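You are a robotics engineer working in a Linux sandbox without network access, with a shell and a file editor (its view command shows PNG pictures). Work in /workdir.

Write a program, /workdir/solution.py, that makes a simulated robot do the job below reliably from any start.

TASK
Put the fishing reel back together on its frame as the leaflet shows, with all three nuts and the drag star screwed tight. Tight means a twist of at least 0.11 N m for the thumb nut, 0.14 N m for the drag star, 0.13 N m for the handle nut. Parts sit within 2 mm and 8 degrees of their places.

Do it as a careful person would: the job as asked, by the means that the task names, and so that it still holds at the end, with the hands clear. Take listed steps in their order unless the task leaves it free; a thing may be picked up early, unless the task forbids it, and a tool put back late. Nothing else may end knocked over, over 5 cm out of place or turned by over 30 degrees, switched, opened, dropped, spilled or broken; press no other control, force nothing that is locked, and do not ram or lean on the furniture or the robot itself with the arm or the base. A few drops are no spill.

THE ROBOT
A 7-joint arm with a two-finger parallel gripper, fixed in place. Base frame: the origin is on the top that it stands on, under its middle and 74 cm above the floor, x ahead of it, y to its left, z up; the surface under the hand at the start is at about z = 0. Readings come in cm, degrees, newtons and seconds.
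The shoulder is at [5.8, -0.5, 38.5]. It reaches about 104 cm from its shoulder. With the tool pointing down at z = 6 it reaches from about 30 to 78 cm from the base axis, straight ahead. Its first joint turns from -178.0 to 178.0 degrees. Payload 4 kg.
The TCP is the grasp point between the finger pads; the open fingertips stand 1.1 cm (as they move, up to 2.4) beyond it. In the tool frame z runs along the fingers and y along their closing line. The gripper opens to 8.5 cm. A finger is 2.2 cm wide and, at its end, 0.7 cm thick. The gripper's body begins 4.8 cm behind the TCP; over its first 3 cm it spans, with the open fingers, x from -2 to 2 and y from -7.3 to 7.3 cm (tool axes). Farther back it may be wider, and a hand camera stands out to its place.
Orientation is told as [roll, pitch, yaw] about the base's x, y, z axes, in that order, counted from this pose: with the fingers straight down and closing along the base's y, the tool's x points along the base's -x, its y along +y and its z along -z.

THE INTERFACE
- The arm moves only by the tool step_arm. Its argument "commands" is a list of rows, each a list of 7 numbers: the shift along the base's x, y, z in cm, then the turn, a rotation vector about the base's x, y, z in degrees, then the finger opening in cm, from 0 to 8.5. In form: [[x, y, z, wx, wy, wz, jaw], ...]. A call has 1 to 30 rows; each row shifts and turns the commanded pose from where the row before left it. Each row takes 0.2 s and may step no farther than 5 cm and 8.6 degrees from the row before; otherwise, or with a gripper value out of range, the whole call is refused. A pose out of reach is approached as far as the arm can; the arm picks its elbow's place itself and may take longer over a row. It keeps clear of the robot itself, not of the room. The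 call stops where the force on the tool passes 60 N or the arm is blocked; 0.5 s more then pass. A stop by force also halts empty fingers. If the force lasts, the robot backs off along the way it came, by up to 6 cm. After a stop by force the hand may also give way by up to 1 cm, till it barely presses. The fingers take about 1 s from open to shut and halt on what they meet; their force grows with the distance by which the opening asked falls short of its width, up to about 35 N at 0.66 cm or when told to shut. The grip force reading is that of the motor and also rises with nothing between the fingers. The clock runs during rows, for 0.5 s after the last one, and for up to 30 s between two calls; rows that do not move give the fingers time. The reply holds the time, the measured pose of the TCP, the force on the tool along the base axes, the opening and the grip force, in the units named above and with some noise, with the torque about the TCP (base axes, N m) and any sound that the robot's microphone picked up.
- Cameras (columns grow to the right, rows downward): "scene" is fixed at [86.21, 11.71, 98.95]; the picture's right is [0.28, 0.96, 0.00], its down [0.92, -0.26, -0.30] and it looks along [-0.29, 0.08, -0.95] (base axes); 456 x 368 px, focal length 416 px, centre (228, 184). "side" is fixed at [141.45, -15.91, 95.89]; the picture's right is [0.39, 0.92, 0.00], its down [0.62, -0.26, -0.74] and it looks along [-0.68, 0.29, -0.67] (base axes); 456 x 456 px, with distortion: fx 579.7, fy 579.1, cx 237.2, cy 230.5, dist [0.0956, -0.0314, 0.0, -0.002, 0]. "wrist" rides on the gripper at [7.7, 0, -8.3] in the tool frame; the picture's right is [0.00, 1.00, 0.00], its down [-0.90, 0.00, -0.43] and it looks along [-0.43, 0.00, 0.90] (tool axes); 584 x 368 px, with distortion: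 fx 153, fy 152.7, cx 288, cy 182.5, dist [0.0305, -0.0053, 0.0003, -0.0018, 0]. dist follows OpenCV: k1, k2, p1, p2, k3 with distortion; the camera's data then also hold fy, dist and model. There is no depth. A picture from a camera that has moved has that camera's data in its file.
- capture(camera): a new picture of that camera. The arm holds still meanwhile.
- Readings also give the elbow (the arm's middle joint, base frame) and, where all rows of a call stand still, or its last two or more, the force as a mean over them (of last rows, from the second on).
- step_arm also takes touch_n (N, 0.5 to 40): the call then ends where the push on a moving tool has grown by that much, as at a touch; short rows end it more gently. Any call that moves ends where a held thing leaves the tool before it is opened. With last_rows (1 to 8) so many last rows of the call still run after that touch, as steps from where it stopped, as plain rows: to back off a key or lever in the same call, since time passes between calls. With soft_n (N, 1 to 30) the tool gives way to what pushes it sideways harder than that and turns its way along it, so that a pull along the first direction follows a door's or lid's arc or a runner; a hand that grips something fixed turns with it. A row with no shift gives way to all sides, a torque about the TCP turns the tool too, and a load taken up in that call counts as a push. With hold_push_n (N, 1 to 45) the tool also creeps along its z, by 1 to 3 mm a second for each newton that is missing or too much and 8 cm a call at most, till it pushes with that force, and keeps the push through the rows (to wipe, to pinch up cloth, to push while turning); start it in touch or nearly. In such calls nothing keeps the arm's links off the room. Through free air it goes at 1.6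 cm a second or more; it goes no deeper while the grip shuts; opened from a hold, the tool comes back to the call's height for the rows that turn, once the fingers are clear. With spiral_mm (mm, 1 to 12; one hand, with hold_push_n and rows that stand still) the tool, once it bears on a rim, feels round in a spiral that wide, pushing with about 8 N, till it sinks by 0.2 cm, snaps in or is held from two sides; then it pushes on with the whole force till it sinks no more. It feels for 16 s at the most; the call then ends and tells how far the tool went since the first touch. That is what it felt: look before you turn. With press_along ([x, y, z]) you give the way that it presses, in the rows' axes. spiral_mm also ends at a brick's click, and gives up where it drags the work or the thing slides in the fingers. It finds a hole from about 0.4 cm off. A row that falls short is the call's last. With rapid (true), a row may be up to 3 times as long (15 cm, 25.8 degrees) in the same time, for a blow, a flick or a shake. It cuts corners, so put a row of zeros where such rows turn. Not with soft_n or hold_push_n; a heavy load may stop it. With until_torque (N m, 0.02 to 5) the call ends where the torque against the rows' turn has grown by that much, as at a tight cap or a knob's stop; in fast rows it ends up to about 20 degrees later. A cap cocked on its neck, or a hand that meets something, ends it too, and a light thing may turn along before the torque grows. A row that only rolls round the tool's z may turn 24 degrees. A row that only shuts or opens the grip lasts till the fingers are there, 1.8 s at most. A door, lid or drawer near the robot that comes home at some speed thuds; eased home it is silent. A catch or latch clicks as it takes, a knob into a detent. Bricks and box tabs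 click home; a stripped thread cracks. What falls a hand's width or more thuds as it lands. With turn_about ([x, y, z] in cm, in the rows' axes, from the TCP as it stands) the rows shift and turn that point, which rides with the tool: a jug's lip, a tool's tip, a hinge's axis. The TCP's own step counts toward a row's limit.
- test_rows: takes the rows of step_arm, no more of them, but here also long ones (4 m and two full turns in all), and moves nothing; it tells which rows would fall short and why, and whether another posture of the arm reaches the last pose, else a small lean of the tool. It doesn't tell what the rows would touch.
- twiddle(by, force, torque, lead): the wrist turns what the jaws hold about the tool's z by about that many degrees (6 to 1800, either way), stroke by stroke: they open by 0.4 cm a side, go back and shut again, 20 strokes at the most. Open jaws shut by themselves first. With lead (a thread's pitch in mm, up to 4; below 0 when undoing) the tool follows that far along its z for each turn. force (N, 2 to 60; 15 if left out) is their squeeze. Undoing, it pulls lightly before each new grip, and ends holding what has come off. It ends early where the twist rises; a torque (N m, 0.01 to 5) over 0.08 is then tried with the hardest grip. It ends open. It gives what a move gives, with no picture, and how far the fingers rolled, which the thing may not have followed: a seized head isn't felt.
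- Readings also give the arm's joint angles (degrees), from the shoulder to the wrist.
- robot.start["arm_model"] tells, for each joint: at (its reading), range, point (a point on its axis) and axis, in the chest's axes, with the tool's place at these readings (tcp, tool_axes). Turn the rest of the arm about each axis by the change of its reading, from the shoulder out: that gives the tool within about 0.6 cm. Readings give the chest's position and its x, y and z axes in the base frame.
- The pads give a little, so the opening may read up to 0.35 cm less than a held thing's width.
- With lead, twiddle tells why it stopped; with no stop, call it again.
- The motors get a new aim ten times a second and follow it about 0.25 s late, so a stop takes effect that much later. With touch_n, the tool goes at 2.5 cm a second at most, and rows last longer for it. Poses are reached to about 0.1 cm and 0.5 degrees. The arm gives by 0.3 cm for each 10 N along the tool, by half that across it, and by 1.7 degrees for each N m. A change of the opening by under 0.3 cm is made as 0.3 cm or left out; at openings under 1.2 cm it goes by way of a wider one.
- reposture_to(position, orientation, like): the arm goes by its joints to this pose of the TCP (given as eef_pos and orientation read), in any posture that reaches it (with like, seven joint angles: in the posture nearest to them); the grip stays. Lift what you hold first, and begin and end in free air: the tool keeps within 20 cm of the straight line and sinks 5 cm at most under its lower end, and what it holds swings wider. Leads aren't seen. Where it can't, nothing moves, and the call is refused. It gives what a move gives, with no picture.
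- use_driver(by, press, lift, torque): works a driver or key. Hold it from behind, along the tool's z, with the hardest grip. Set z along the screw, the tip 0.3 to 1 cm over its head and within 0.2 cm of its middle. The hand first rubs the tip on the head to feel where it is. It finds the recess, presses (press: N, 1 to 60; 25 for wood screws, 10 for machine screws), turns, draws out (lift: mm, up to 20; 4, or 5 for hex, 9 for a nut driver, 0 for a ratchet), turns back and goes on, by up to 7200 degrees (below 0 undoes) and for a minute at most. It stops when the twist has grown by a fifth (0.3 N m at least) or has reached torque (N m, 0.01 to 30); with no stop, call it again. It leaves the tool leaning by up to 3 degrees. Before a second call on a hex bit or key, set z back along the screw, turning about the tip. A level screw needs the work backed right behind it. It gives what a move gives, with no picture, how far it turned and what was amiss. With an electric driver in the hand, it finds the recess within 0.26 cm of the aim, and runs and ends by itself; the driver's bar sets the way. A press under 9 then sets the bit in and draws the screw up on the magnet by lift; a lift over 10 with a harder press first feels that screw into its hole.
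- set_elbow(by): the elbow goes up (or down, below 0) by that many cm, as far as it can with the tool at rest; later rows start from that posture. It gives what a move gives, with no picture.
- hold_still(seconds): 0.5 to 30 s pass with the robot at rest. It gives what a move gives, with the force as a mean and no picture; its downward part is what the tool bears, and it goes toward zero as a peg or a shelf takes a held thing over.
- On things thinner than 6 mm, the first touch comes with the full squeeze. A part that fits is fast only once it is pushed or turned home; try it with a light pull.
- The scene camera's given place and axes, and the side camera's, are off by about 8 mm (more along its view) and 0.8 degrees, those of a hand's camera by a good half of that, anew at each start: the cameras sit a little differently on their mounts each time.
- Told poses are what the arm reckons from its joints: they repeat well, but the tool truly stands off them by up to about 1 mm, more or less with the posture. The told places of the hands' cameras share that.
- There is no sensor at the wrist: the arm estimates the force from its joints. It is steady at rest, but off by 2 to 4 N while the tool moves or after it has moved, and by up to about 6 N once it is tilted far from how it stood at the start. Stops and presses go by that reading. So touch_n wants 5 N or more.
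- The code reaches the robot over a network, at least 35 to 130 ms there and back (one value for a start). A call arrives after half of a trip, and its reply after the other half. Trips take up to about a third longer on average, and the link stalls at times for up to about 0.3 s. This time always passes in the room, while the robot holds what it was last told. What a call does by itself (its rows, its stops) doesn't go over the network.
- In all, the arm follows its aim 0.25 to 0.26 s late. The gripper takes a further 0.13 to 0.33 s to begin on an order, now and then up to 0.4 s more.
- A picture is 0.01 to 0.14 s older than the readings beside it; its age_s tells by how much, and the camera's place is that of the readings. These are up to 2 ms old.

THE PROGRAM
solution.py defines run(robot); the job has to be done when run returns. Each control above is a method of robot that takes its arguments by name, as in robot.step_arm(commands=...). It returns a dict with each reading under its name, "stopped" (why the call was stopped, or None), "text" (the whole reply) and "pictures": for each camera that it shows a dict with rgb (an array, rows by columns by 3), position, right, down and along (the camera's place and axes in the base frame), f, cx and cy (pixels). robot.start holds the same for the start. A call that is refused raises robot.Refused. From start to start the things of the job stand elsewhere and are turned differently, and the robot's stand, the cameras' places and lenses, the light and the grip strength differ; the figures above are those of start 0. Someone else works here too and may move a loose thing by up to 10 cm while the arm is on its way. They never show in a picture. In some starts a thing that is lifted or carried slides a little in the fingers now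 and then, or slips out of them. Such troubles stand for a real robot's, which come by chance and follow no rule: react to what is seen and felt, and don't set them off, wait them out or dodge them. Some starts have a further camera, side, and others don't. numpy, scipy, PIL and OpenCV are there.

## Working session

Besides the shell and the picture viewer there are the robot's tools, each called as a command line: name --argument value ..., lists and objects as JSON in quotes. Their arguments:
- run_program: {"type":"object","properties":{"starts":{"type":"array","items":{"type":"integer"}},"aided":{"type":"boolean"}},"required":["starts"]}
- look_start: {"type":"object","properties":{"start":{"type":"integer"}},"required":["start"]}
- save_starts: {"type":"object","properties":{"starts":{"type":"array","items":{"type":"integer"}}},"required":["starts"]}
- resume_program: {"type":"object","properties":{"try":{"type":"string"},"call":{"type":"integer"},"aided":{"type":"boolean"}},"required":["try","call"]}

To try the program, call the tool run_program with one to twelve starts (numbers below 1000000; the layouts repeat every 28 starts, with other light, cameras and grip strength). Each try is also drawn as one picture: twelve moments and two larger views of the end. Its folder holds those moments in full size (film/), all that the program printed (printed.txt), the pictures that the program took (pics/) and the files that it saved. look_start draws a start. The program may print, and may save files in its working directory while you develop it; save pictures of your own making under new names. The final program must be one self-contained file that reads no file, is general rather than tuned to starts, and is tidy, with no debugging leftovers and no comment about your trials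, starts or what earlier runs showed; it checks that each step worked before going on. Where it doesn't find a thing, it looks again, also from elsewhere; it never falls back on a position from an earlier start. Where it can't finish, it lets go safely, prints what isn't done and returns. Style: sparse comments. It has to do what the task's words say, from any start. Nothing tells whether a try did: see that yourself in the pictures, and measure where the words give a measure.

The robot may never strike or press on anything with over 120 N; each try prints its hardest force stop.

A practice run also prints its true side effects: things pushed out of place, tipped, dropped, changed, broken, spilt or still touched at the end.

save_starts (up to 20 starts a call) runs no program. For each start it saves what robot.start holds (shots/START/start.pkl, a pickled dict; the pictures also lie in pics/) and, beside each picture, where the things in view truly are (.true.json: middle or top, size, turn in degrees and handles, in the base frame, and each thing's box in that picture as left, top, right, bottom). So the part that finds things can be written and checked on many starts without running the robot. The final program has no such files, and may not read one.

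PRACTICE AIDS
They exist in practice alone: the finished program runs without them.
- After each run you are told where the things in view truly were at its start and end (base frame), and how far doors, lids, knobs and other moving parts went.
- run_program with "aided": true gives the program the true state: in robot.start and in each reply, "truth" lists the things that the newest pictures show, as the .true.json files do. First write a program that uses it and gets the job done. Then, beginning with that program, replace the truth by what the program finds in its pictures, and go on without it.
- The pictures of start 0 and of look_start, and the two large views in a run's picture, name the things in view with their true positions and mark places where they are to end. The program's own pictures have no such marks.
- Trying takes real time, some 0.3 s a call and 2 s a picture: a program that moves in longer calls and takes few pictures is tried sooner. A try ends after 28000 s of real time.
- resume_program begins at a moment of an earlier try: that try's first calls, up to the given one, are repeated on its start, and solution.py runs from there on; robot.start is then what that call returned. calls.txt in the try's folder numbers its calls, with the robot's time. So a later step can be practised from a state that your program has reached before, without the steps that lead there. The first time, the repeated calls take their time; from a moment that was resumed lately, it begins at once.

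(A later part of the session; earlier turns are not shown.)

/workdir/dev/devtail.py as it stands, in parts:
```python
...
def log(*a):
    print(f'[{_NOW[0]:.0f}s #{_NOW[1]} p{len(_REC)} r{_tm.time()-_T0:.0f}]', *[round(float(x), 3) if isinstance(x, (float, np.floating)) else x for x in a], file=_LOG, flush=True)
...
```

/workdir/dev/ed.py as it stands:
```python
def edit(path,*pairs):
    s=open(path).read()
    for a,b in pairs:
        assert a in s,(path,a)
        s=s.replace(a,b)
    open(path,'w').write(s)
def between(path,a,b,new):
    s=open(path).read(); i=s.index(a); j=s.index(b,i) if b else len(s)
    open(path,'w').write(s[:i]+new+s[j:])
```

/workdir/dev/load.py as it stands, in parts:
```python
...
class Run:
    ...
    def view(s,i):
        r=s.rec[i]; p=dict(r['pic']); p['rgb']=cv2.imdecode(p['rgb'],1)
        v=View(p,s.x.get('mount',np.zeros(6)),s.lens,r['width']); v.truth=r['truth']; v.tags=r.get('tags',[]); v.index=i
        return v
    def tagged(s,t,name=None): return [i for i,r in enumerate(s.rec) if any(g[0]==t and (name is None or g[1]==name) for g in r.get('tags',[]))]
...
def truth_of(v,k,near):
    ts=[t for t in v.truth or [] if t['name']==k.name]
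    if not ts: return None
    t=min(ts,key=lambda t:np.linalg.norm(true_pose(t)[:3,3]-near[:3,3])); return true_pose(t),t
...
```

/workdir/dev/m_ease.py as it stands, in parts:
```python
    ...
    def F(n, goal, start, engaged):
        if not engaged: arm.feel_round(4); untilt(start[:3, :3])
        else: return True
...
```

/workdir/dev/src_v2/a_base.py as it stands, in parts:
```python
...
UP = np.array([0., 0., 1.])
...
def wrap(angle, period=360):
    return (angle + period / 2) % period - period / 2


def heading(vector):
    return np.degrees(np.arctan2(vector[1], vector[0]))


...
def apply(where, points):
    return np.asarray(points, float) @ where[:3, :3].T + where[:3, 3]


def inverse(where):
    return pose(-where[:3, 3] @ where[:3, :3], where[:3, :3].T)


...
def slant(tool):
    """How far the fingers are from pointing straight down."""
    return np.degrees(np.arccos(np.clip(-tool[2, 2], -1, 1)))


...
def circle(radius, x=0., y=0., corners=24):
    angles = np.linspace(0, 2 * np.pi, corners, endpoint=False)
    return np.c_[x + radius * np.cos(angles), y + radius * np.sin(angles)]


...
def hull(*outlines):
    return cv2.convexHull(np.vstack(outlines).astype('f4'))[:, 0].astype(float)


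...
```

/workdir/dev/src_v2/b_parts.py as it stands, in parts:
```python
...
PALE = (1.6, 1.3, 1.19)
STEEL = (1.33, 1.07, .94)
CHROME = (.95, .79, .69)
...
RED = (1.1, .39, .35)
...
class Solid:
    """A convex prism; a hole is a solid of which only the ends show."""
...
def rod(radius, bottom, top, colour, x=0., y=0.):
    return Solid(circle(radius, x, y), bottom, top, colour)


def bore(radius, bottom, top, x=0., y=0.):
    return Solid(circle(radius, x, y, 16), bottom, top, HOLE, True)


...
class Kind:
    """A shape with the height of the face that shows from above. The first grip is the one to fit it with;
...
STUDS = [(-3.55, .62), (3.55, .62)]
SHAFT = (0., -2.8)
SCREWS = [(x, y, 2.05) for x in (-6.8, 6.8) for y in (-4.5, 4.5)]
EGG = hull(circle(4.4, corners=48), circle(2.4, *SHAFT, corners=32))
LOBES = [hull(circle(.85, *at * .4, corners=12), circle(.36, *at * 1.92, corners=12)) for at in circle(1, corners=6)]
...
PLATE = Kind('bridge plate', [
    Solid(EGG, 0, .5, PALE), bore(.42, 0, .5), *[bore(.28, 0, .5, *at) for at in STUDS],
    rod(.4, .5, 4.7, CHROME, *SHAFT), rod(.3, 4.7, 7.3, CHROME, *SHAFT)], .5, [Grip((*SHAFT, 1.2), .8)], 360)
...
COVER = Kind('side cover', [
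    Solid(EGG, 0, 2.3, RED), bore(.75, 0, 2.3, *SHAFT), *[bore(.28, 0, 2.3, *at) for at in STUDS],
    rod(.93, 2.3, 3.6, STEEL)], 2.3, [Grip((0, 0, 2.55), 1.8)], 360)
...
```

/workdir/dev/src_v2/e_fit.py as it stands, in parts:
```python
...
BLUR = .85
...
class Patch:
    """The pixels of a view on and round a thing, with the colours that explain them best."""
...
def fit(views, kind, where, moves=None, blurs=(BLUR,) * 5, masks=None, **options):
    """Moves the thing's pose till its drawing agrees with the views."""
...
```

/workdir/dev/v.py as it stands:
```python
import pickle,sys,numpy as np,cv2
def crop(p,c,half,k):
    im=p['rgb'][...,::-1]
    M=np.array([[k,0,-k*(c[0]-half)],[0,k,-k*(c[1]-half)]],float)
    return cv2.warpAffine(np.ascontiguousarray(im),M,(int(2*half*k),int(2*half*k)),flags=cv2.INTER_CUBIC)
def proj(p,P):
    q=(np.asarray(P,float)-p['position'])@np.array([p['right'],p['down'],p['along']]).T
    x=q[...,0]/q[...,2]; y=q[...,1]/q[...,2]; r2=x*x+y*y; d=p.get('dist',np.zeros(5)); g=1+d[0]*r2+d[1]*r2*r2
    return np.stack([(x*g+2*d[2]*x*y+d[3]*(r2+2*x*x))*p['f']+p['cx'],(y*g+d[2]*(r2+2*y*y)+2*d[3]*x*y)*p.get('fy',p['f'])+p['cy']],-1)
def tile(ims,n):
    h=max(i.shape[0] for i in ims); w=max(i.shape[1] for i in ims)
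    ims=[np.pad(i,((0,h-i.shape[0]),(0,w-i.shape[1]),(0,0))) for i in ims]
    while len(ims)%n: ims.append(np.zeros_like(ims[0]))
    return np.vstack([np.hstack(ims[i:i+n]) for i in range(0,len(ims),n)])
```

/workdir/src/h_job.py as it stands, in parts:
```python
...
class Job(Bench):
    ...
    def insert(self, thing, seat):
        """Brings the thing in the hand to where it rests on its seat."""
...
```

View /workdir/runs/017_start0/film.png

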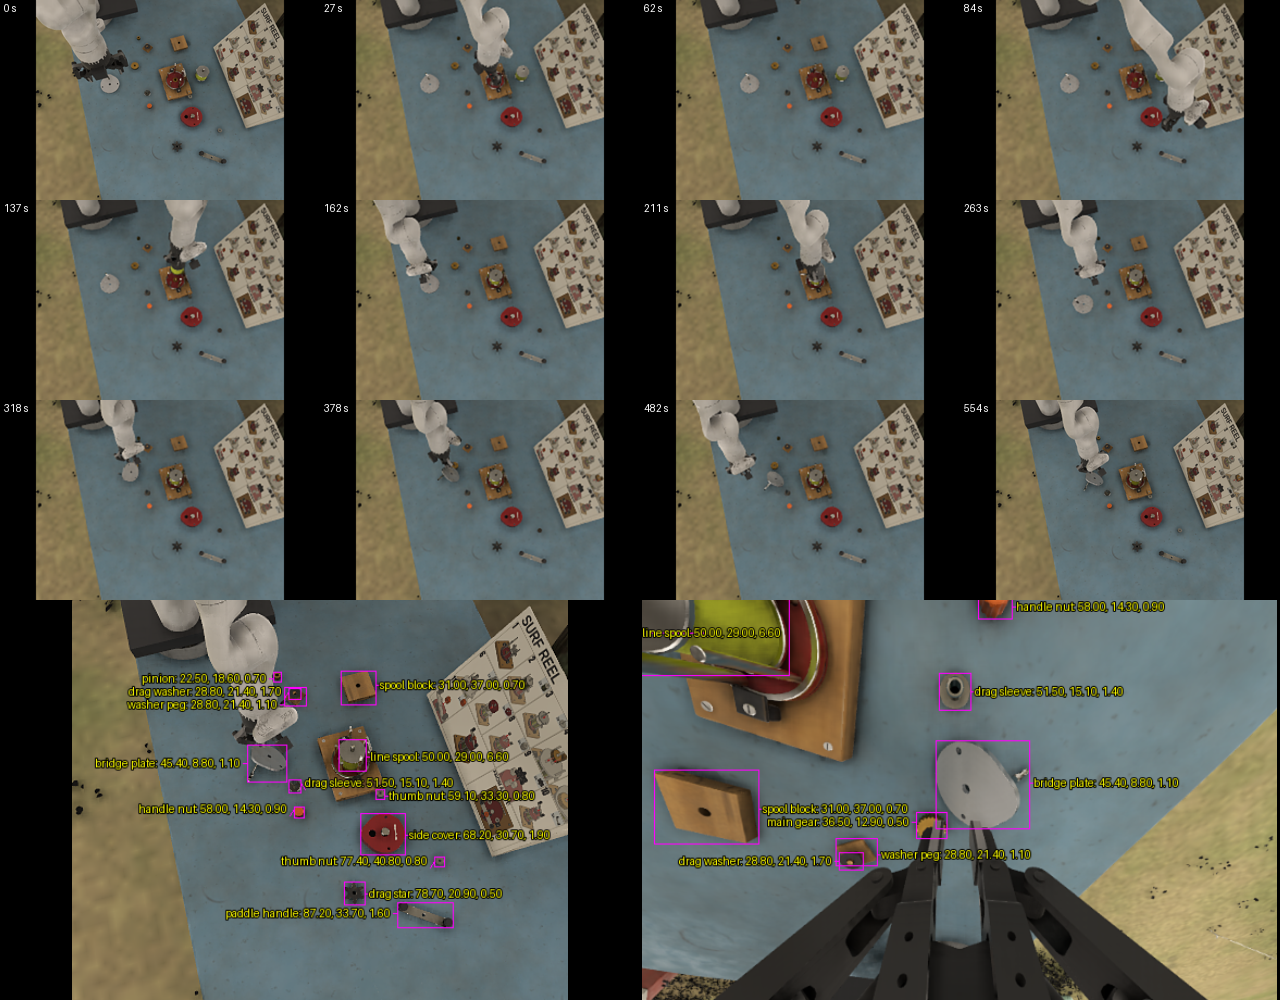

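```bash
cd /workdir; cat > dev/t_plate.py <<'E'
import re,glob,sys
import numpy as np
for f in sorted(glob.glob('runs/%s_*/log.txt'%sys.argv[1])):
    L=open(f).read().split('\n'); yaw=None; seq=[]; out=[]; o=None
    for l in L:
        if 'calibrated' in l: fy=float(re.search(r'\] \[[^]]*\] (\S+)',l.split('calibrated')[1]+'')[1]) if 0 else float(l.split('calibrated')[1].split(']')[2].split()[0])
        m=re.search(r' o \[(\S+), (\S+), (\S+)\]',l)
        if m: o=[float(x) for x in m.groups()]
        m=re.search(r'(foot|SPIRAL) '+sys.argv[2]+r' (\S+)',l)
        if m:
            if not seq: side=(o[2]-fy+90)%180-90
            seq.append(('' if m[1]=='foot' else '>')+'%.1f'%float(m[2]))
            if float(m[2])<.45: out.append((side,' '.join(seq).replace(' >','>'))); seq=[]
        if 'did not go on' in l and seq: out.append((side,' '.join(seq).replace(' >','>')+' X')); seq=[]
    print(f.split('/')[1],sorted({round(s/5)*5 for s,_ in out}),' | '.join(q for _,q in out))
E
python dev/t_plate.py 017 "bridge plate"
```

```text
017_start0 [-90] 2.2>1.6 2.5>0.9 1.4>0.8 0.7>-0.3
017_start1 [-45, 15] 3.9>-0.2 | 0.0 | 2.6>-0.0 | 0.0 | 3.8>0.1 | 2.6>-0.1 | 2.8>-0.2 | 0.1 | 3.3>2.9 4.8>3.6 3.5>3.1 4.7>3.9 X | 2.6>-0.0
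017_start14 [-15, 30] -0.2 | 0.0 | 4.0>0.0 | 4.0>2.9 2.7>2.2 1.6>1.1 1.6>1.1 X | 0.0 | -0.0 | 4.0>-0.0 | 4.0>2.7 2.8>1.9 -0.1 | 2.2>0.0
017_start17 [-30] 4.0>-0.0
017_start18 [15, 60] -0.0 | 4.1>2.1 3.7>2.6 3.8>3.5 3.5>2.6 X | -0.0 | 2.7>-0.0 | 0.0 | 0.0 | 4.0>-0.0 | -0.0 | 0.1
017_start21 [15, 30, 45] 4.0>1.7 4.2>2.8 4.3>2.7 4.2>2.6 X | -0.0 | 4.1>2.8 5.4>1.0 1.0>0.8 4.9>0.8 X | 2.6>-0.1 | 2.6>-0.1 | 2.6>-0.1 | 4.1>2.2 4.1>0.1 | -0.0 | 4.1>1.2 4.3>1.0 1.4>0.9 1.1>0.8 X | 0.0
017_start23 [0] 4.1>0.0 | 2.7>0.0 | 4.0>-0.0 | 0.0 | 4.0>-0.0 | 4.1>0.1 | 4.1>0.0 | 2.7>-0.0 | 2.6>-0.1
017_start25 [-45] 0.0 | 0.1 | -0.0 | 0.2 | 0.0 | 2.7>-0.0 | 0.2 | -0.0 | 0.2
017_start3 [-60, 15, 45] 2.6>-0.1 | 4.1>2.6 3.8>2.2 3.8>2.7 3.8>2.7 X | 0.0 | 4.0>2.7 3.8>3.6 3.6>2.7 3.7>2.7 X | 2.6>-0.0 | 2.7>-0.0 | 4.1>0.4 | 4.1>1.8 3.8>2.1 3.8>0.2 | 2.7>1.6 1.6>-0.1
017_start5 [0, 30, 45] 2.7>0.0 | -0.0 | 4.0>0.0 | 4.0>-0.0 | -0.0 | 4.1>2.9 4.2>2.7 4.3>2.7 3.5>2.3 X | 2.7>-0.3 | 2.6>-0.1 | 4.1>2.8 4.1>2.8 2.7>2.3 4.1>2.4 X | 2.6>-0.1
017_start6 [30] 4.0>-0.1 | 4.1>-0.1 | 2.6>0.2 | 1.8>1.2 4.3>3.4 3.6>3.0 3.0>-0.3 | 4.1>-0.1 | 0.0 | 2.7>-0.2 | 4.0>0.0 | 2.6>-0.1
017_start8 [-30] 2.1>0.4 | -0.0 | 4.1>-0.0 | 0.0 | 2.7>-0.0 | 2.6>0.0 | 0.0 | 4.0>0.0 | 1.9>0.2
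```

```bash
cd /workdir; for s in E D B; do grep -h "TRIAL plate $s" runs/016_*/log.txt | sed 's/^\[[^]]*\] TRIAL plate//' | cut -c1-110 | sed 's/ dt.*off/ off/'; done; grep -v "   \. " runs/017_start14/log.txt | cut -c1-200 | tail -22
```

```text
 E r 0.207 yaw 0.851 hs [4.09 0.44] off 0.058 res (12.1, 0, [8.4, 15.7])
 E r 0.195 yaw -1.02 hs [4.04 3.89 3.8  3.8  3.79] off 0.085 res FAIL
 E r 0.083 yaw 0.314 hs [4.05 0.23] off 0.03 res (12.1, 0, [8.4, 15.7])
 E r 0.201 yaw 0.399 hs [ 2.62  1.38 -0.05] off 0.063 res (12.1, 0, [8.4, 15.7])
 E r 0.239 yaw -0.213 hs [4.02 2.9  2.68 2.64 2.66] off 0.127 res FAIL
 E r 0.242 yaw 1.393 hs [ 4.09  4.06  4.09  4.05 -0.06] off 0.229 res (12.1, 0, [8.4, 15.7])
 E r 0.128 yaw -0.035 hs [ 2.7  -0.01] off 0.087 res (12.1, 0, [8.4, 15.7])
 E r 0.188 yaw -1.169 hs [ 4.1   3.99 -0.01] off 0.008 res (12.1, 0, [8.4, 15.7])
 E r 0.203 yaw -0.695 hs [ 2.69 -0.04] off 0.062 res (12.1, 0, [8.4, 15.7])
 E r 0.124 yaw 1.356 hs [ 4.    2.68  2.22 -0.04] off 0.035 res (12.1, 0, [8.4, 15.7])
 E r 0.134 yaw -0.455 hs [4.04 3.96 3.97 2.59 2.44] off 0.109 res FAIL
 E r 0.159 yaw 1.331 hs [2.66 2.67 2.64 2.63 2.61] off 0.13 res FAIL
 E r 0.244 yaw 1.103 hs [4.08 4.05 4.05 3.99 0.91] off 0.093 res FAIL
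 E r 0.106 yaw -1.467 hs [ 2.57 -0.02] off 0.071 res (12.1, 0, [8.4, 15.7])
 E r 0.18 yaw -1.112 hs [ 4.07  3.86 -0.35] off 0.08 res (12.1, 0, [8.4, 15.7])
 E r 0.219 yaw 1.372 hs [4.05 0.03] off 0.096 res (12.1, 0, [8.4, 15.7])
 E r 0.114 yaw -0.49 hs [2.67 0.01] off 0.03 res (12.1, 0, [8.4, 15.7])
 E r 0.179 yaw 0.443 hs [ 2.59 -0.02] off 0.027 res (12.1, 0, [8.4, 15.7])
 D r 0.222 yaw 0.365 hs [ 4.09 -0.08] off 0.277 res (12.1, 0, [8.4, 15.7])
 D r 0.198 yaw -0.853 hs [4.   0.13] off 0.183 res (12.1, 0, [8.4, 15.7])
 D r 0.186 yaw 0.909 hs [ 4.08 -0.  ] off 0.099 res (12.1, 0, [8.4, 15.7])
 D r 0.239 yaw 0.406 hs [ 2.66  2.65 -0.01] off 0.181 res (12.1, 0, [8.4, 15.7])
 D r 0.127 yaw 0.768 hs [ 4.05 -0.03] off 0.174 res (12.1, 0, [8.4, 15.7])
 D r 0.089 yaw -0.168 hs [2.68 0.01] off 0.101 res (12.1, 0, [8.4, 15.7])
 D r 0.144 yaw 0.078 hs [4.11 0.  ] off 0.209 res (12.1, 0, [8.4, 15.7])
 D r 0.131 yaw 0.779 hs [ 2.6 -0. ] off 0.034 res (12.1, 0, [8.4, 15.7])
 D r 0.095 yaw -1.162 hs [ 2.59 -0.04] off 0.069 res (12.1, 0, [8.4, 15.7])
 D r 0.179 yaw 1.014 hs [4.08 2.24 2.2  2.2  2.17] off 1.226 res FAIL
 D r 0.149 yaw -0.647 hs [2.64 0.01] off 0.067 res (12.1, 0, [8.4, 15.7])
 D r 0.213 yaw 1.222 hs [4.05 2.48 2.27 2.25 2.26] off 0.219 res FAIL
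 D r 0.19 yaw 0.124 hs [ 4.15 -0.07] off 0.172 res (12.1, 0, [8.4, 15.7])
 D r 0.223 yaw -1.462 hs [3.4  0.72 0.65 0.63 0.59] off 0.145 res FAIL
 D r 0.16 yaw -0.209 hs [ 2.3  -0.04] off 0.054 res (12.1, 0, [8.4, 15.7])
 D r 0.2 yaw -0.445 hs [4.13 0.01] off 0.281 res (12.1, 0, [8.4, 15.7])
 B r 0.119 yaw 1.373 hs [ 4.09 -0.01] off 0.127 res (12.1, 0, [8.4, 15.7])
 B r 0.147 yaw -1.136 hs [4.11 0.02] off 0.179 res (12.1, 0, [8.4, 15.7])
 B r 0.231 yaw 0.875 hs [ 4.04 -0.  ] off 0.198 res (12.1, 0, [8.4, 15.7])
 B r 0.225 yaw -1.417 hs [4.02 2.65 2.63 2.37 2.34] off 0.427 res FAIL
 B r 0.243 yaw -0.563 hs [4.07 3.75 2.6  1.99 1.72] off 1.582 res FAIL
 B r 0.201 yaw -1.197 hs [ 4.08 -0.04] off 0.2 res (12.1, 0, [8.4, 15.7])
 B r 0.111 yaw 0.884 hs [2.48 0.01] off 0.024 res (12.1, 0, [8.4, 15.7])
 B r 0.201 yaw 0.694 hs [ 4.02 -0.05] off 0.144 res (12.1, 0, [8.4, 15.7])
 B r 0.127 yaw 1.053 hs [ 2.66 -0.03] off 0.069 res (12.1, 0, [8.4, 15.7])
 B r 0.135 yaw -0.019 hs [ 3.99 -0.03] off 0.249 res (12.1, 0, [8.4, 15.7])
 B r 0.169 yaw 0.593 hs [ 2.71  2.26  2.26  1.87 -0.14] off 0.294 res (12.1, 0, [8.4, 15.7])
 B r 0.133 yaw -0.773 hs [ 2.64 -0.19] off 0.071 res (12.1, 0, [8.4, 15.7])
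 B r 0.118 yaw -0.924 hs [4.1  0.15] off 0.226 res (12.1, 0, [8.4, 15.7])
 B r 0.175 yaw 0.123 hs [ 4.1  -0.01] off 0.248 res (12.1, 0, [8.4, 15.7])
[975s #547 p90 r1584] gripped side cover 1.76 0.186
[978s #548 p90 r1590] SLIP
[978s #548 p90 r1590] SEEK side cover [49.86 33.91  0.  ]
[1082s #586 p109 r1696] Traceback (most recent call last):
  File "solution.py", line 1553, in run
    try: dev_main(Proxy(robot))
         ~~~~~~~~^^^^^^^^^^^^^^
  File "solution.py", line 1590, in dev_main
    job.complete(thing, seat); continue
    ~~~~~~~~~~~~^^^^^^^^^^^^^
  File "solution.py", line 1473, in complete
    if not thing.fitted and self.take(thing, seat):
                            ~~~~~~~~~^^^^^^^^^^^^^
  File "solution.py", line 1334, in take
    above = self.locate(thing)
  File "solution.py", line 1191, in locate
    self.seek(thing)
    ~~~~~~~~~^^^^^^^
  File "solution.py", line 1163, in seek
    raise Impasse(f'the {thing.kind.name} was not found')
<run_path>.Impasse: the side cover was not found
```

```bash
cd /workdir; cat > dev/t_yaw2.py <<'E'
exec(open('/workdir/dev/load.py').read())
def log(*a): pass
rows=[]
for p in sorted(glob.glob('/workdir/runs/01[4-7]_start*/rec.pkl')):
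    r=Run(p.split('/')[-2])
    for k in (PLATE,COVER):
        for i in r.tagged('hand',k.name):
            g=[t for t in r.rec[i]['tags'] if t[0]=='hand'][0]; exp=g[2]
            if exp[2,3]>.5 or exp[2,2]<.99: continue
            v=r.view(i); t=truth_of(v,k,exp)
            if t is None or t[1]['tilt']>0: continue
            ty=t[1]['yaw']
            free=fit([v],k,exp,None,(1.5,1.2,1)+(BLUR,)*4)
            # turn about the grip
            gp=apply(exp,k.grips[0].place); arm_=exp[:3,3]-gp; w=np.radians(1)*np.cross(UP,arm_)
            con=fit([v],k,exp,[(*w,0,0,1)],(1.5,1.2,1)+(BLUR,)*4)
            con2=fit([v],k,exp,[(*w,0,0,1),(*v.tool[:3,1],0,0,0)],(1.5,1.2,1)+(BLUR,)*4)
            # hover truth
            nxt=[j for j in r.tagged('hand',k.name) if j==i+1]; hy=np.nan
            if nxt:
                e2=[t for t in r.rec[i+1]['tags'] if t[0]=='hand'][0][2]; v2=r.view(i+1); t2=truth_of(v2,k,e2)
                if t2 is not None and e2[2,3]>5:
                    hy=wrap(heading((v2.tool@inverse(v.tool)@exp)[:3,0])-t2[1]['yaw'])
            rows.append((k is COVER,*[wrap(heading(q[:3,0])-ty) for q in (exp,free,con,con2)],hy,slant(v.tool)))
a=np.array(rows); pickle.dump(a,open('/workdir/dev/yaw2.pkl','wb'))
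for c in (0,1):
    b=a[a[:,0]==c]; print(len(b),'rms',np.sqrt(np.nanmean(np.clip(b[:,1:6],-3,3)**2,0)),'mean',np.nanmean(b[:,1:6],0)); print('avg pre/free',np.sqrt(np.mean(((b[:,1]+b[:,2])/2)**2)))
    print(b[np.argsort(-abs(b[:,1]))[:10],1:].round(1))
E
timeout 570 python dev/t_yaw2.py
```

```text
69 rms [0.662 0.696 1.205 0.682 0.816] mean [-0.031 -0.042 -0.012  0.005  0.219]
avg pre/free 0.5276135855337867
[[-1.4 -0.8 -2.1 -1.3 -1.3  0.1]
 [ 1.3  0.7  1.6  0.6  1.1  0.1]
 [-1.3 -0.3 -2.8 -0.8 -1.2  0.1]
 [ 1.3  0.6  2.1  0.7  1.2  0.1]
 [ 1.3 -0.1  2.4  1.9  1.4  0.3]
 [ 1.2  0.2  1.6  1.   1.1  0.3]
 [-1.2 -0.5 -1.5 -0.9 -0.6  8. ]
 [-1.2 -0.4 -1.3 -0.6 -0.6  8. ]
 [-1.1 -0.2 -2.9 -0.8 -0.7  0.2]
 [ 1.  -0.1  2.4  0.6  0.3  0.1]]
49 rms [0.296 0.799 1.336 0.817 0.819] mean [ 0.063 -0.169 -0.431 -0.163 -0.101]
avg pre/free 0.4659735296329081
[[ 0.7  0.3 -1.8  0.2  0.1  0.1]
 [ 0.7  0.4  1.2  0.3 -0.   0.1]
 [-0.5 -1.6 -1.1 -1.2 -2.   0.4]
 [ 0.5 -0.7 -1.2 -0.8  0.1  0.3]
 [-0.5 -0.5 -0.5 -0.5  0.1  0.2]
 [ 0.5 -0.5 -0.9 -0.7  0.2  0.1]
 [-0.4 -1.  -0.8 -0.9 -0.1  0.1]
 [-0.4 -0.6 -0.4 -0.6  0.1  0.2]
 [ 0.4 -0.3  0.6  0.1  0.   0.2]
 [-0.4 -0.2  0.6 -0.1  0.1  0.3]]
```

```bash
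cd /workdir; cat > dev/t_plate2.py <<'E'
import re,glob,sys,collections
import numpy as np
res=collections.defaultdict(list)
for f in sorted(glob.glob('runs/01[567]_*/log.txt')):
    L=open(f).read().split('\n'); o=None; fresh=False; first=None
    for l in L:
        if 'calibrated' in l: fy=float(l.split('calibrated')[1].split(']')[2].split()[0])
        m=re.search(r' o \[(\S+), (\S+), (\S+)\]',l)
        if m: o=[float(x) for x in m.groups()]
        if 'gripped bridge' in l: fresh=True; first=None
        m=re.search(r'(foot|SPIRAL) bridge plate (\S+)',l)
        if m and fresh:
            h=float(m[2]); side=abs((o[2]-fy+90)%180-90)
            if m[1]=='foot' and first is None:
                first=h
                if h<.45: res[round(side/15)*15].append((h,h)); fresh=False
            elif m[1]=='SPIRAL': res[round(side/15)*15].append((first,h)); fresh=False
        m=re.search(r'TRIAL plate ([ABCDFG-]) .* hs \[([^]]*)\]',l)
        if m:
            hs=[float(x) for x in m[2].split()]; side=abs((o[2]-fy+90)%180-90)
            if len(hs)==1: res[round(side/15)*15].append((hs[0],hs[0]))
            elif hs[0]>3.4 or m[1] in 'ACG': res[round(side/15)*15].append((hs[0],hs[1]))
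for s in sorted(res):
    a=np.array(res[s]); top=a[:,0]>3.4; mid=(a[:,0]>.45)&~top
    print(s,len(a),'clean',(a[:,0]<.45).sum(),'top',top.sum(),'ok',(top&(a[:,1]<.45)).sum(),'mid',mid.sum(),'ok',(mid&(a[:,1]<.45)).sum())
E
python dev/t_plate2.py
python - <<'E'
exec(open('/workdir/dev/load.py').read())
rows=[]
for p in sorted(glob.glob('/workdir/runs/01[4-7]_start*/rec.pkl')):
    r=Run(p.split('/')[-2]); k=PLATE
    for i in r.tagged('hand',k.name):
        exp=[t for t in r.rec[i]['tags'] if t[0]=='hand'][0][2]
        if exp[2,3]>.5 or exp[2,2]<.99: continue
        v=r.view(i); t=truth_of(v,k,exp)
        if t is None or t[1]['tilt']>0: continue
        rows.append((abs(wrap(heading(v.tool[:3,1])-heading(exp[:3,1]),180)),wrap(heading(exp[:3,0])-t[1]['yaw'])))
a=np.array(rows)
for s in range(0,91,15):
    b=a[abs(a[:,0]-s)<7.5,1]; print(s,len(b),np.sqrt((b**2).mean()).round(2))
E
```

```text
0 39 clean 12 top 22 ok 18 mid 5 ok 5
15 25 clean 10 top 8 ok 6 mid 7 ok 6
30 85 clean 22 top 38 ok 30 mid 25 ok 21
45 56 clean 24 top 24 ok 13 mid 8 ok 8
60 37 clean 13 top 15 ok 7 mid 9 ok 7
75 3 clean 2 top 0 ok 0 mid 1 ok 0
90 6 clean 2 top 1 ok 1 mid 3 ok 0
0 4 0.35
15 10 0.49
30 17 0.56
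45 18 0.78
60 12 0.76
75 4 0.71
90 4 0.68
```

```bash
cd /workdir; python dev/t_plate.py 017 "side cover" | tr '|' '\n' | grep -E "[0-9] [0-9]|X" ; python dev/t_plate.py 017 "side cover" | tr '|' '\n' | grep -c ">"; grep -h "SPIRAL" runs/01[567]_*/log.txt | grep -v "plate\|cover" | cut -c1-100; grep -h -B1 "slid in the" runs/017_*/log.txt | cut -c1-120; grep -h "\] slide" runs/017_*/log.txt | awk '{print $(NF-1)}' | sort -n | tr '\n' ' '
```

```text
 1.6>0.9 1.1>-0.0 
 2.0>1.0 1.0>-0.1 
 1.6>1.0 1.5>-0.0 
 1.9>1.2 1.3>1.2 1.9>-0.2 
 2.0>1.3 1.5>-0.1
 2.0>1.4 1.9>1.3 1.4>-0.2 
 1.6>1.0 1.6>-0.3 
 1.6>1.1 1.4>-0.1 
 1.6>1.0 3.4>-0.1 
118
[278s #128 p34 r609] SPIRAL main gear -0.14
[1107s #394 p73 r2130] SPIRAL paddle handle 0.02
[350s #164 p40 r691] SPIRAL main gear -0.0
[384s #189 p45 r760] SPIRAL drag washer 0.38
[1136s #415 p75 r2262] SPIRAL paddle handle -0.01
[1170s #441 p80 r2357] SPIRAL handle nut 0.02
[682s #282 p68 r1278] SPIRAL thumb nut -0.041
[438s #242 p59 r852] SPIRAL thumb nut -0.07
[1131s #430 p100 r1940] SPIRAL drag star 0.5
[1139s #432 p100 r1989] SPIRAL drag star -0.0
[1308s #496 p110 r2445] SPIRAL handle nut -0.011
[253s #125 p34 r553] SPIRAL main gear -0.02
[340s #177 p44 r731] SPIRAL drag sleeve -0.002
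[922s #340 p69 r1693] SPIRAL drag star -0.05
[288s #135 p34 r574] SPIRAL main gear -0.051
[315s #126 p35 r706] SPIRAL main gear -0.186
[305s #148 p39 r630] SPIRAL main gear -0.14
[265s #119 p34 r545] SPIRAL main gear -0.13
[334s #170 p44 r671] SPIRAL drag sleeve -0.081
[266s #127 p34 r579] SPIRAL main gear -0.06
[937s #620 p103 r1430] SPIRAL main gear -0.06
[275s #149 p44 r547] SPIRAL main gear -0.11
[358s #202 p54 r764] SPIRAL drag sleeve -0.258
[392s #214 p53 r708] SPIRAL main gear -0.01
[937s #618 p106 r1408] SPIRAL main gear 3.93
[944s #620 p106 r1426] SPIRAL main gear 0.02
[268s #126 p39 r536] SPIRAL pinion -0.267
[1038s #727 p124 r1576] SPIRAL main gear 0.021
[1128s #790 p135 r1740] SPIRAL drag washer -0.01
[387s #227 p63 r667] SPIRAL main gear -0.06
[420s #251 p68 r742] SPIRAL drag washer 0.31
[467s #277 p73 r894] SPIRAL drag sleeve -0.09
[977s #615 p98 r1469] SPIRAL pinion 3.461
[996s #617 p98 r1503] SPIRAL pinion 3.46
[1014s #619 p98 r1537] SPIRAL pinion 3.64
[1080s #651 p104 r1624] SPIRAL pinion 3.381
[1098s #653 p104 r1655] SPIRAL pinion 3.41
[1116s #655 p104 r1682] SPIRAL pinion 3.6
[1180s #688 p110 r1771] SPIRAL pinion 3.48
[1198s #690 p110 r1807] SPIRAL pinion 3.5
[1217s #692 p110 r1842] SPIRAL pinion 3.68
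[1280s #728 p116 r1944] SPIRAL pinion 3.19
[1298s #730 p116 r1981] SPIRAL pinion 3.2
[1316s #732 p116 r2016] SPIRAL pinion 3.42
[1374s #761 p122 r2101] SPIRAL pinion 3.42
[1392s #763 p122 r2136] SPIRAL pinion 3.6
[1411s #765 p122 r2171] SPIRAL pinion 3.75
[1472s #801 p128 r2273] SPIRAL pinion 3.19
[1491s #803 p128 r2310] SPIRAL pinion 3.361
[1509s #805 p128 r2346] SPIRAL pinion 3.611
[1570s #838 p134 r2431] SPIRAL pinion 3.4
[1588s #840 p134 r2463] SPIRAL pinion 3.43
[1606s #842 p134 r2494] SPIRAL pinion 3.07
[1665s #874 p140 r2574] SPIRAL pinion 3.35
[1684s #876 p140 r2606] SPIRAL pinion 3.34
[1702s #878 p140 r2638] SPIRAL pinion 3.57
[1756s #908 p146 r2718] SPIRAL pinion 3.4
[1775s #910 p146 r2746] SPIRAL pinion 3.5
[1793s #912 p146 r2775] SPIRAL pinion 3.59
[1850s #946 p152 r2854] SPIRAL pinion 3.37
[1868s #948 p152 r2885] SPIRAL pinion 3.53
[1886s #950 p152 r2914] SPIRAL pinion 3.71
[1941s #980 p158 r2992] SPIRAL pinion 3.4
[1959s #982 p158 r3021] SPIRAL pinion 3.471
[1977s #984 p158 r3045] SPIRAL pinion 3.532
[2039s #1020 p164 r3128] SPIRAL pinion 3.289
[2057s #1022 p164 r3158] SPIRAL pinion 3.52
[2076s #1024 p164 r3186] SPIRAL pinion 3.771
[1001s #662 p113 r1600] SPIRAL pinion -0.024
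[1036s #687 p118 r1649] SPIRAL main gear -0.03
[1072s #716 p123 r1718] SPIRAL drag washer 0.24
[594s #329 p51 r943] SPIRAL main gear -0.07 0.253
[672s #378 p59 r1058] SPIRAL drag sleeve -0.04 0.149
[608s #335 p60 r953] SPIRAL main gear -0.17 0.187
[829s #408 p59 r1254] SPIRAL main gear -0.05 0.112
[542s #303 p57 r837] SPIRAL main gear 0.0 0.122
[638s #352 p66 r1027] SPIRAL drag washer -0.03 0.229
[452s #269 p47 r723] SPIRAL main gear 0.0 0.243
[538s #315 p55 r884] SPIRAL drag sleeve -0.07 0.049
[630s #351 p55 r1014] SPIRAL drag sleeve -0.44 0.104
[473s #271 p47 r786] SPIRAL main gear -0.02 0.1
[751s #411 p73 r1102] slide side cover 0.492 -0.382 0.0
[751s #411 p73 r1102] TROUBLE the side cover slid in the fingers
--
[570s #320 p61 r875] slide drag washer 0.31 -0.299 0.0
[570s #320 p61 r875] TROUBLE the drag washer slid in the fingers
--
[131s #49 p19 r330] slide line spool 0.25 -0.25 0.0
[131s #49 p19 r330] TROUBLE the line spool slid in the fingers
-0.382 -0.299 -0.25 -0.208 -0.201 -0.178 -0.171 -0.148 -0.142 -0.11 -0.099 -0.096 -0.089 -0.088 -0.08 -0.08 -0.077 -0.074 -0.067 -0.064 -0.061 -0.06 -0.058 -0.055 -0.054 -0.051 -0.041 -0.038 -0.035 -0.032 -0.032 -0.032 -0.023 -0.022 -0.019 -0.015 -0.014 -0.012 -0.011 -0.011 -0.009 -0.006 -0.004 -0.003 -0.001 0.0 0.002 0.003 0.004 0.004 0.006 0.007 0.008 0.014 0.023 0.03 0.032 0.035 0.037 0.044 0.044 0.046 0.049 0.051 0.054 0.054 0.056 0.057 0.075 0.098 0.099 0.113 0.122 0.126 0.127 0.134 0.142 0.146 0.147 0.154 0.163 0.176 0.181 0.201 0.212 0.222 0.384 
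```

```bash
cd /workdir; cat > dev/t_shaft.py <<'E'
exec(open('/workdir/dev/load.py').read())
import collections
res=collections.defaultdict(list)
for p in sorted(glob.glob('/workdir/runs/01[4-7]_start*/rec.pkl')):
    r=Run(p.split('/')[-2]); F=r.x['frame']
    last={}
    for rec in r.rec:
        for t in rec['truth'] or []:
            c=apply(inverse(F),t['centre'])
            if np.hypot(*c[:2])<4.5 and t['tilt']==0:
                z={'line spool':6.6,'bridge plate':12.1,'pinion':9.6,'main gear':9.4,'drag washer':10.1,'drag sleeve':11.6,'side cover':10.75,'drag star':13.5,'handle nut':15.3,'paddle handle':15.5,'thumb nut':12.}.get(t['name'])
                if z and abs(c[2]-z)<.16:
                    key=t['name']+('+' if c[0]>0 else '-')*(t['name']=='thumb nut'); last.setdefault(key,[]).append([*c[:2],wrap(t['yaw']-heading(F[:3,0]))])
    for k,v in last.items(): res[k].append(np.mean(v,0))
for k,v in res.items(): v=np.array(v); print(k,len(v),v.mean(0),v.std(0))
E
python dev/t_shaft.py; grep -h "foot main gear" runs/01[567]_*/log.txt | awk '{print $NF}' | tr '\n' ' '; cat shots/0/pics/*wrist.true.json | head -c 1500
```

```text
line spool 36 [-0.002  0.028 10.788] [ 0.066  0.076 96.125]
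bridge plate 34 [ 0.015 -0.369 -0.095] [0.055 0.065 0.286]
pinion 30 [-0.009  0.01  10.187] [  0.064   0.066 110.021]
main gear 29 [-0.008 -2.696 35.646] [ 0.062  0.07  98.116]
drag washer 30 [ 0.008 -2.703 -0.712] [ 0.068  0.067 44.899]
drag sleeve 29 [ 0.017 -2.7   16.496] [ 0.063  0.062 72.716]
side cover 28 [ 0.016 -0.344 -0.079] [0.055 0.062 0.405]
thumb nut- 12 [-3.519  0.628 33.49 ] [ 0.088  0.059 93.474]
thumb nut+ 11 [3.602 0.619 7.121] [ 0.067  0.061 93.191]
drag star 11 [   0.042   -2.713 -103.314] [ 0.05   0.058 89.84 ]
paddle handle 11 [  0.054  -2.758 -49.041] [  0.083   0.068 110.77 ]
handle nut 11 [  0.042  -2.713 -21.677] [  0.05    0.058 111.102]
-0.01 4.96 3.79 -0.04 0.0 -0.19 3.88 3.85 3.695 3.87 3.87 3.86 3.88 3.87 3.89 -0.42 5.0 -0.01 4.95 3.83 4.93 3.9 -0.01 3.81 3.8 4.99 3.89 -0.02 -0.01 -0.01 3.85 {"time_s": 0.0, "things": [{"name": "line spool", "centre": [50.5, 41.7, 4.1], "size": [5.8, 5.8, 8.1], "yaw": 149.0, "tilt": 0, "foot_top_z": [0.0, 8.1], "box": [424, 108, 469, 135]}, {"name": "bridge plate", "centre": [42.1, -0.6, 3.7], "size": [8.8, 9.6, 7.3], "yaw": -93.0, "tilt": 0, "foot_top_z": [0.0, 7.3], "box": [254, 59, 290, 107]}, {"name": "pinion", "centre": [22.5, 18.6, 0.7], "size": [1.6, 1.5, 1.4], "yaw": 43.0, "tilt": 0, "foot_top_z": [0.0, 1.4]}, {"name": "main gear", "centre": [36.6, 13.0, 0.5], "size": [3.6, 3.4, 1.0], "yaw": -36.0, "tilt": 0, "foot_top_z": [0.0, 1.0], "box": [323, 43, 341, 66]}, {"name": "drag washer", "centre": [28.8, 21.4, 1.7], "size": [2.8, 2.7, 0.3], "yaw": 37.0, "tilt": 0, "foot_top_z": [1.5, 1.8], "box": [375, -10, 391, 11]}, {"name": "drag sleeve", "centre": [51.5, 15.1, 1.4], "size": [2.8, 2.7, 2.8], "yaw": -96.0, "tilt": 0, "foot_top_z": [0.0, 2.8], "box": [327, 120, 338, 131]}, {"name": "side cover", "centre":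 [68.2, 30.7, 1.9], "size": [8.8, 9.6, 3.7], "yaw": -14.0, "tilt": 0, "foot_top_z": [0.0, 3.7], "box": [360, 169, 395, 197]}, {"name": "paddle handle", "centre": [87.2, 33.7, 1.6], "size": [11.5, 1.9, 3.1], "yaw": -126.0, "tilt": 0, "foot_top_z": [0.0, 3.1]}, {"name": "thumb nut", "centre": [77.4, 40.8, 0.8], "size": [1.8, 1.7, 1.5], "yaw": 115.0, "tilt": 0, "foot_top_z": [0.0, 1.5], "box": [395, 204, 403, 210]}, {"name": "thumb nut", "centre": [59.1, 33.3, 0.8], "size": [1.8, 1.7, 1.5], "yaw": -134.0, "tilt": 0, "foot_top_
```

```bash
cd /workdir; cat > dev/t_egg.py <<'E'
exec(open('/workdir/dev/load.py').read())
def log(*a): pass
def kinds(d,r,R=4.4,sx=3.55,sy=.62):
    S=(0,-d); egg=hull(circle(R,corners=48),circle(r,*S,corners=32)); st=[(-sx,sy),(sx,sy)]
    return (Kind('bridge plate',[Solid(egg,0,.5,PALE),bore(.42,0,.5),*[bore(.28,0,.5,*at) for at in st],rod(.4,.5,4.7,CHROME,*S),rod(.3,4.7,7.3,CHROME,*S)],.5,(),360),
     Kind('side cover',[Solid(egg,0,2.3,RED),bore(.75,0,2.3,*S),*[bore(.28,0,2.3,*at) for at in st],rod(.93,2.3,3.6,STEEL)],2.3,(),360))
V=[(2.8,2.4),(2.7,2.5),(2.7,2.4),(2.7,2.6),(2.6,2.6)]; K=[kinds(*v) for v in V]
out=[[],[]]
for p in sorted(glob.glob('/workdir/runs/015_start*/rec.pkl')):
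    r=Run(p.split('/')[-2])
    for n,k in enumerate((PLATE,COVER)):
        i=r.tagged('look',k.name)[0]; j=r.tagged('pre',k.name)[0]; vs=[r.view(i),r.view(j)]; exp=[t for t in r.rec[j]['tags'] if t[0]=='pre'][0][2]
        row=[]
        for ks in K:
            w=fit(vs,ks[n],exp); e=0
            for v in vs:
                P=Patch(v,ks[n],w); e+=P.weights@np.log1p((P.error**2).sum(1)/.15**2)/P.weights.sum()
            t=truth_of(vs[1],k,exp); d=apply(inverse(t[0]),w[:3,3]); row.append([e,d[0],d[1]])
        out[n].append(row)
for n in (0,1):
    a=np.array(out[n]); print((a[:,:,0]/a[:,:1,0]).mean(0)); print('offset y',a[:,:,2].mean(0),a[:,:,2].std(0))
E
python dev/t_egg.py
```

```text
[1.    0.996 0.971 1.097 1.018]
offset y [-0.011 -0.01  -0.035 -0.005 -0.012] [0.09  0.09  0.087 0.093 0.091]
[1.    0.966 0.967 1.046 1.008]
offset y [ 0.018  0.012 -0.011  0.022  0.005] [0.083 0.081 0.078 0.083 0.081]
```

```bash
cd /workdir; python - <<'E'
import sys; sys.path.insert(0,'dev')
from ed import *
edit('src/b_parts.py',('SHAFT = (0., -2.8)','SHAFT = (0., -2.7)'),('circle(2.4, *SHAFT, corners=32)','circle(2.45, *SHAFT, corners=32)'))
E
cat > dev/t_slips.py <<'E'
import re,glob
import numpy as np
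for f in sorted(glob.glob('runs/01[4-9]_*/log.txt')+glob.glob('runs/02*/log.txt')):
    L=open(f).read().split('\n'); t0=None; p=None; n=0
    for l in L:
        m=re.match(r'\[(\d+)s',l)
        if not m: continue
        t=int(m[1]); mp=re.search(r'\. (\w+) .*? p \[(\S+), (\S+), (\S+)\]',l)
        if mp: p=np.array([float(x) for x in mp.groups()[1:]]); last=mp[1]; n+=1
        if '] gripped' in l: t0,p0,n=t,p,0; name=l.split('gripped')[1][:14]
        if '] SLIP' in l and t0: print(f.split('/')[1],name,'dt',t-t0,'calls',n,last,'dz %.1f'%(p[2]-p0[2]),'dxy %.1f'%np.linalg.norm((p-p0)[:2]))
E
python dev/t_slips.py
```

```text
015_start19  line spool 0. dt 3 calls 3 repo dz 4.2 dxy 0.1
015_start19  main gear 3.4 dt 3 calls 2 step dz 10.3 dxy 0.0
015_start19  main gear 3.5 dt 2 calls 2 step dz 10.3 dxy 0.1
016_start0  bridge plate  dt 88 calls 21 repo dz -3.2 dxy 21.0
016_start0  bridge plate  dt 2 calls 1 step dz 5.9 dxy 0.1
016_start26  drag sleeve 1 dt 6 calls 3 repo dz 13.9 dxy 7.8
017_start0  bridge plate  dt 6 calls 3 repo dz 20.4 dxy 20.4
017_start14  drag sleeve 1 dt 6 calls 3 repo dz 12.2 dxy 6.6
017_start14  side cover 1. dt 3 calls 1 step dz 8.0 dxy 0.1
```

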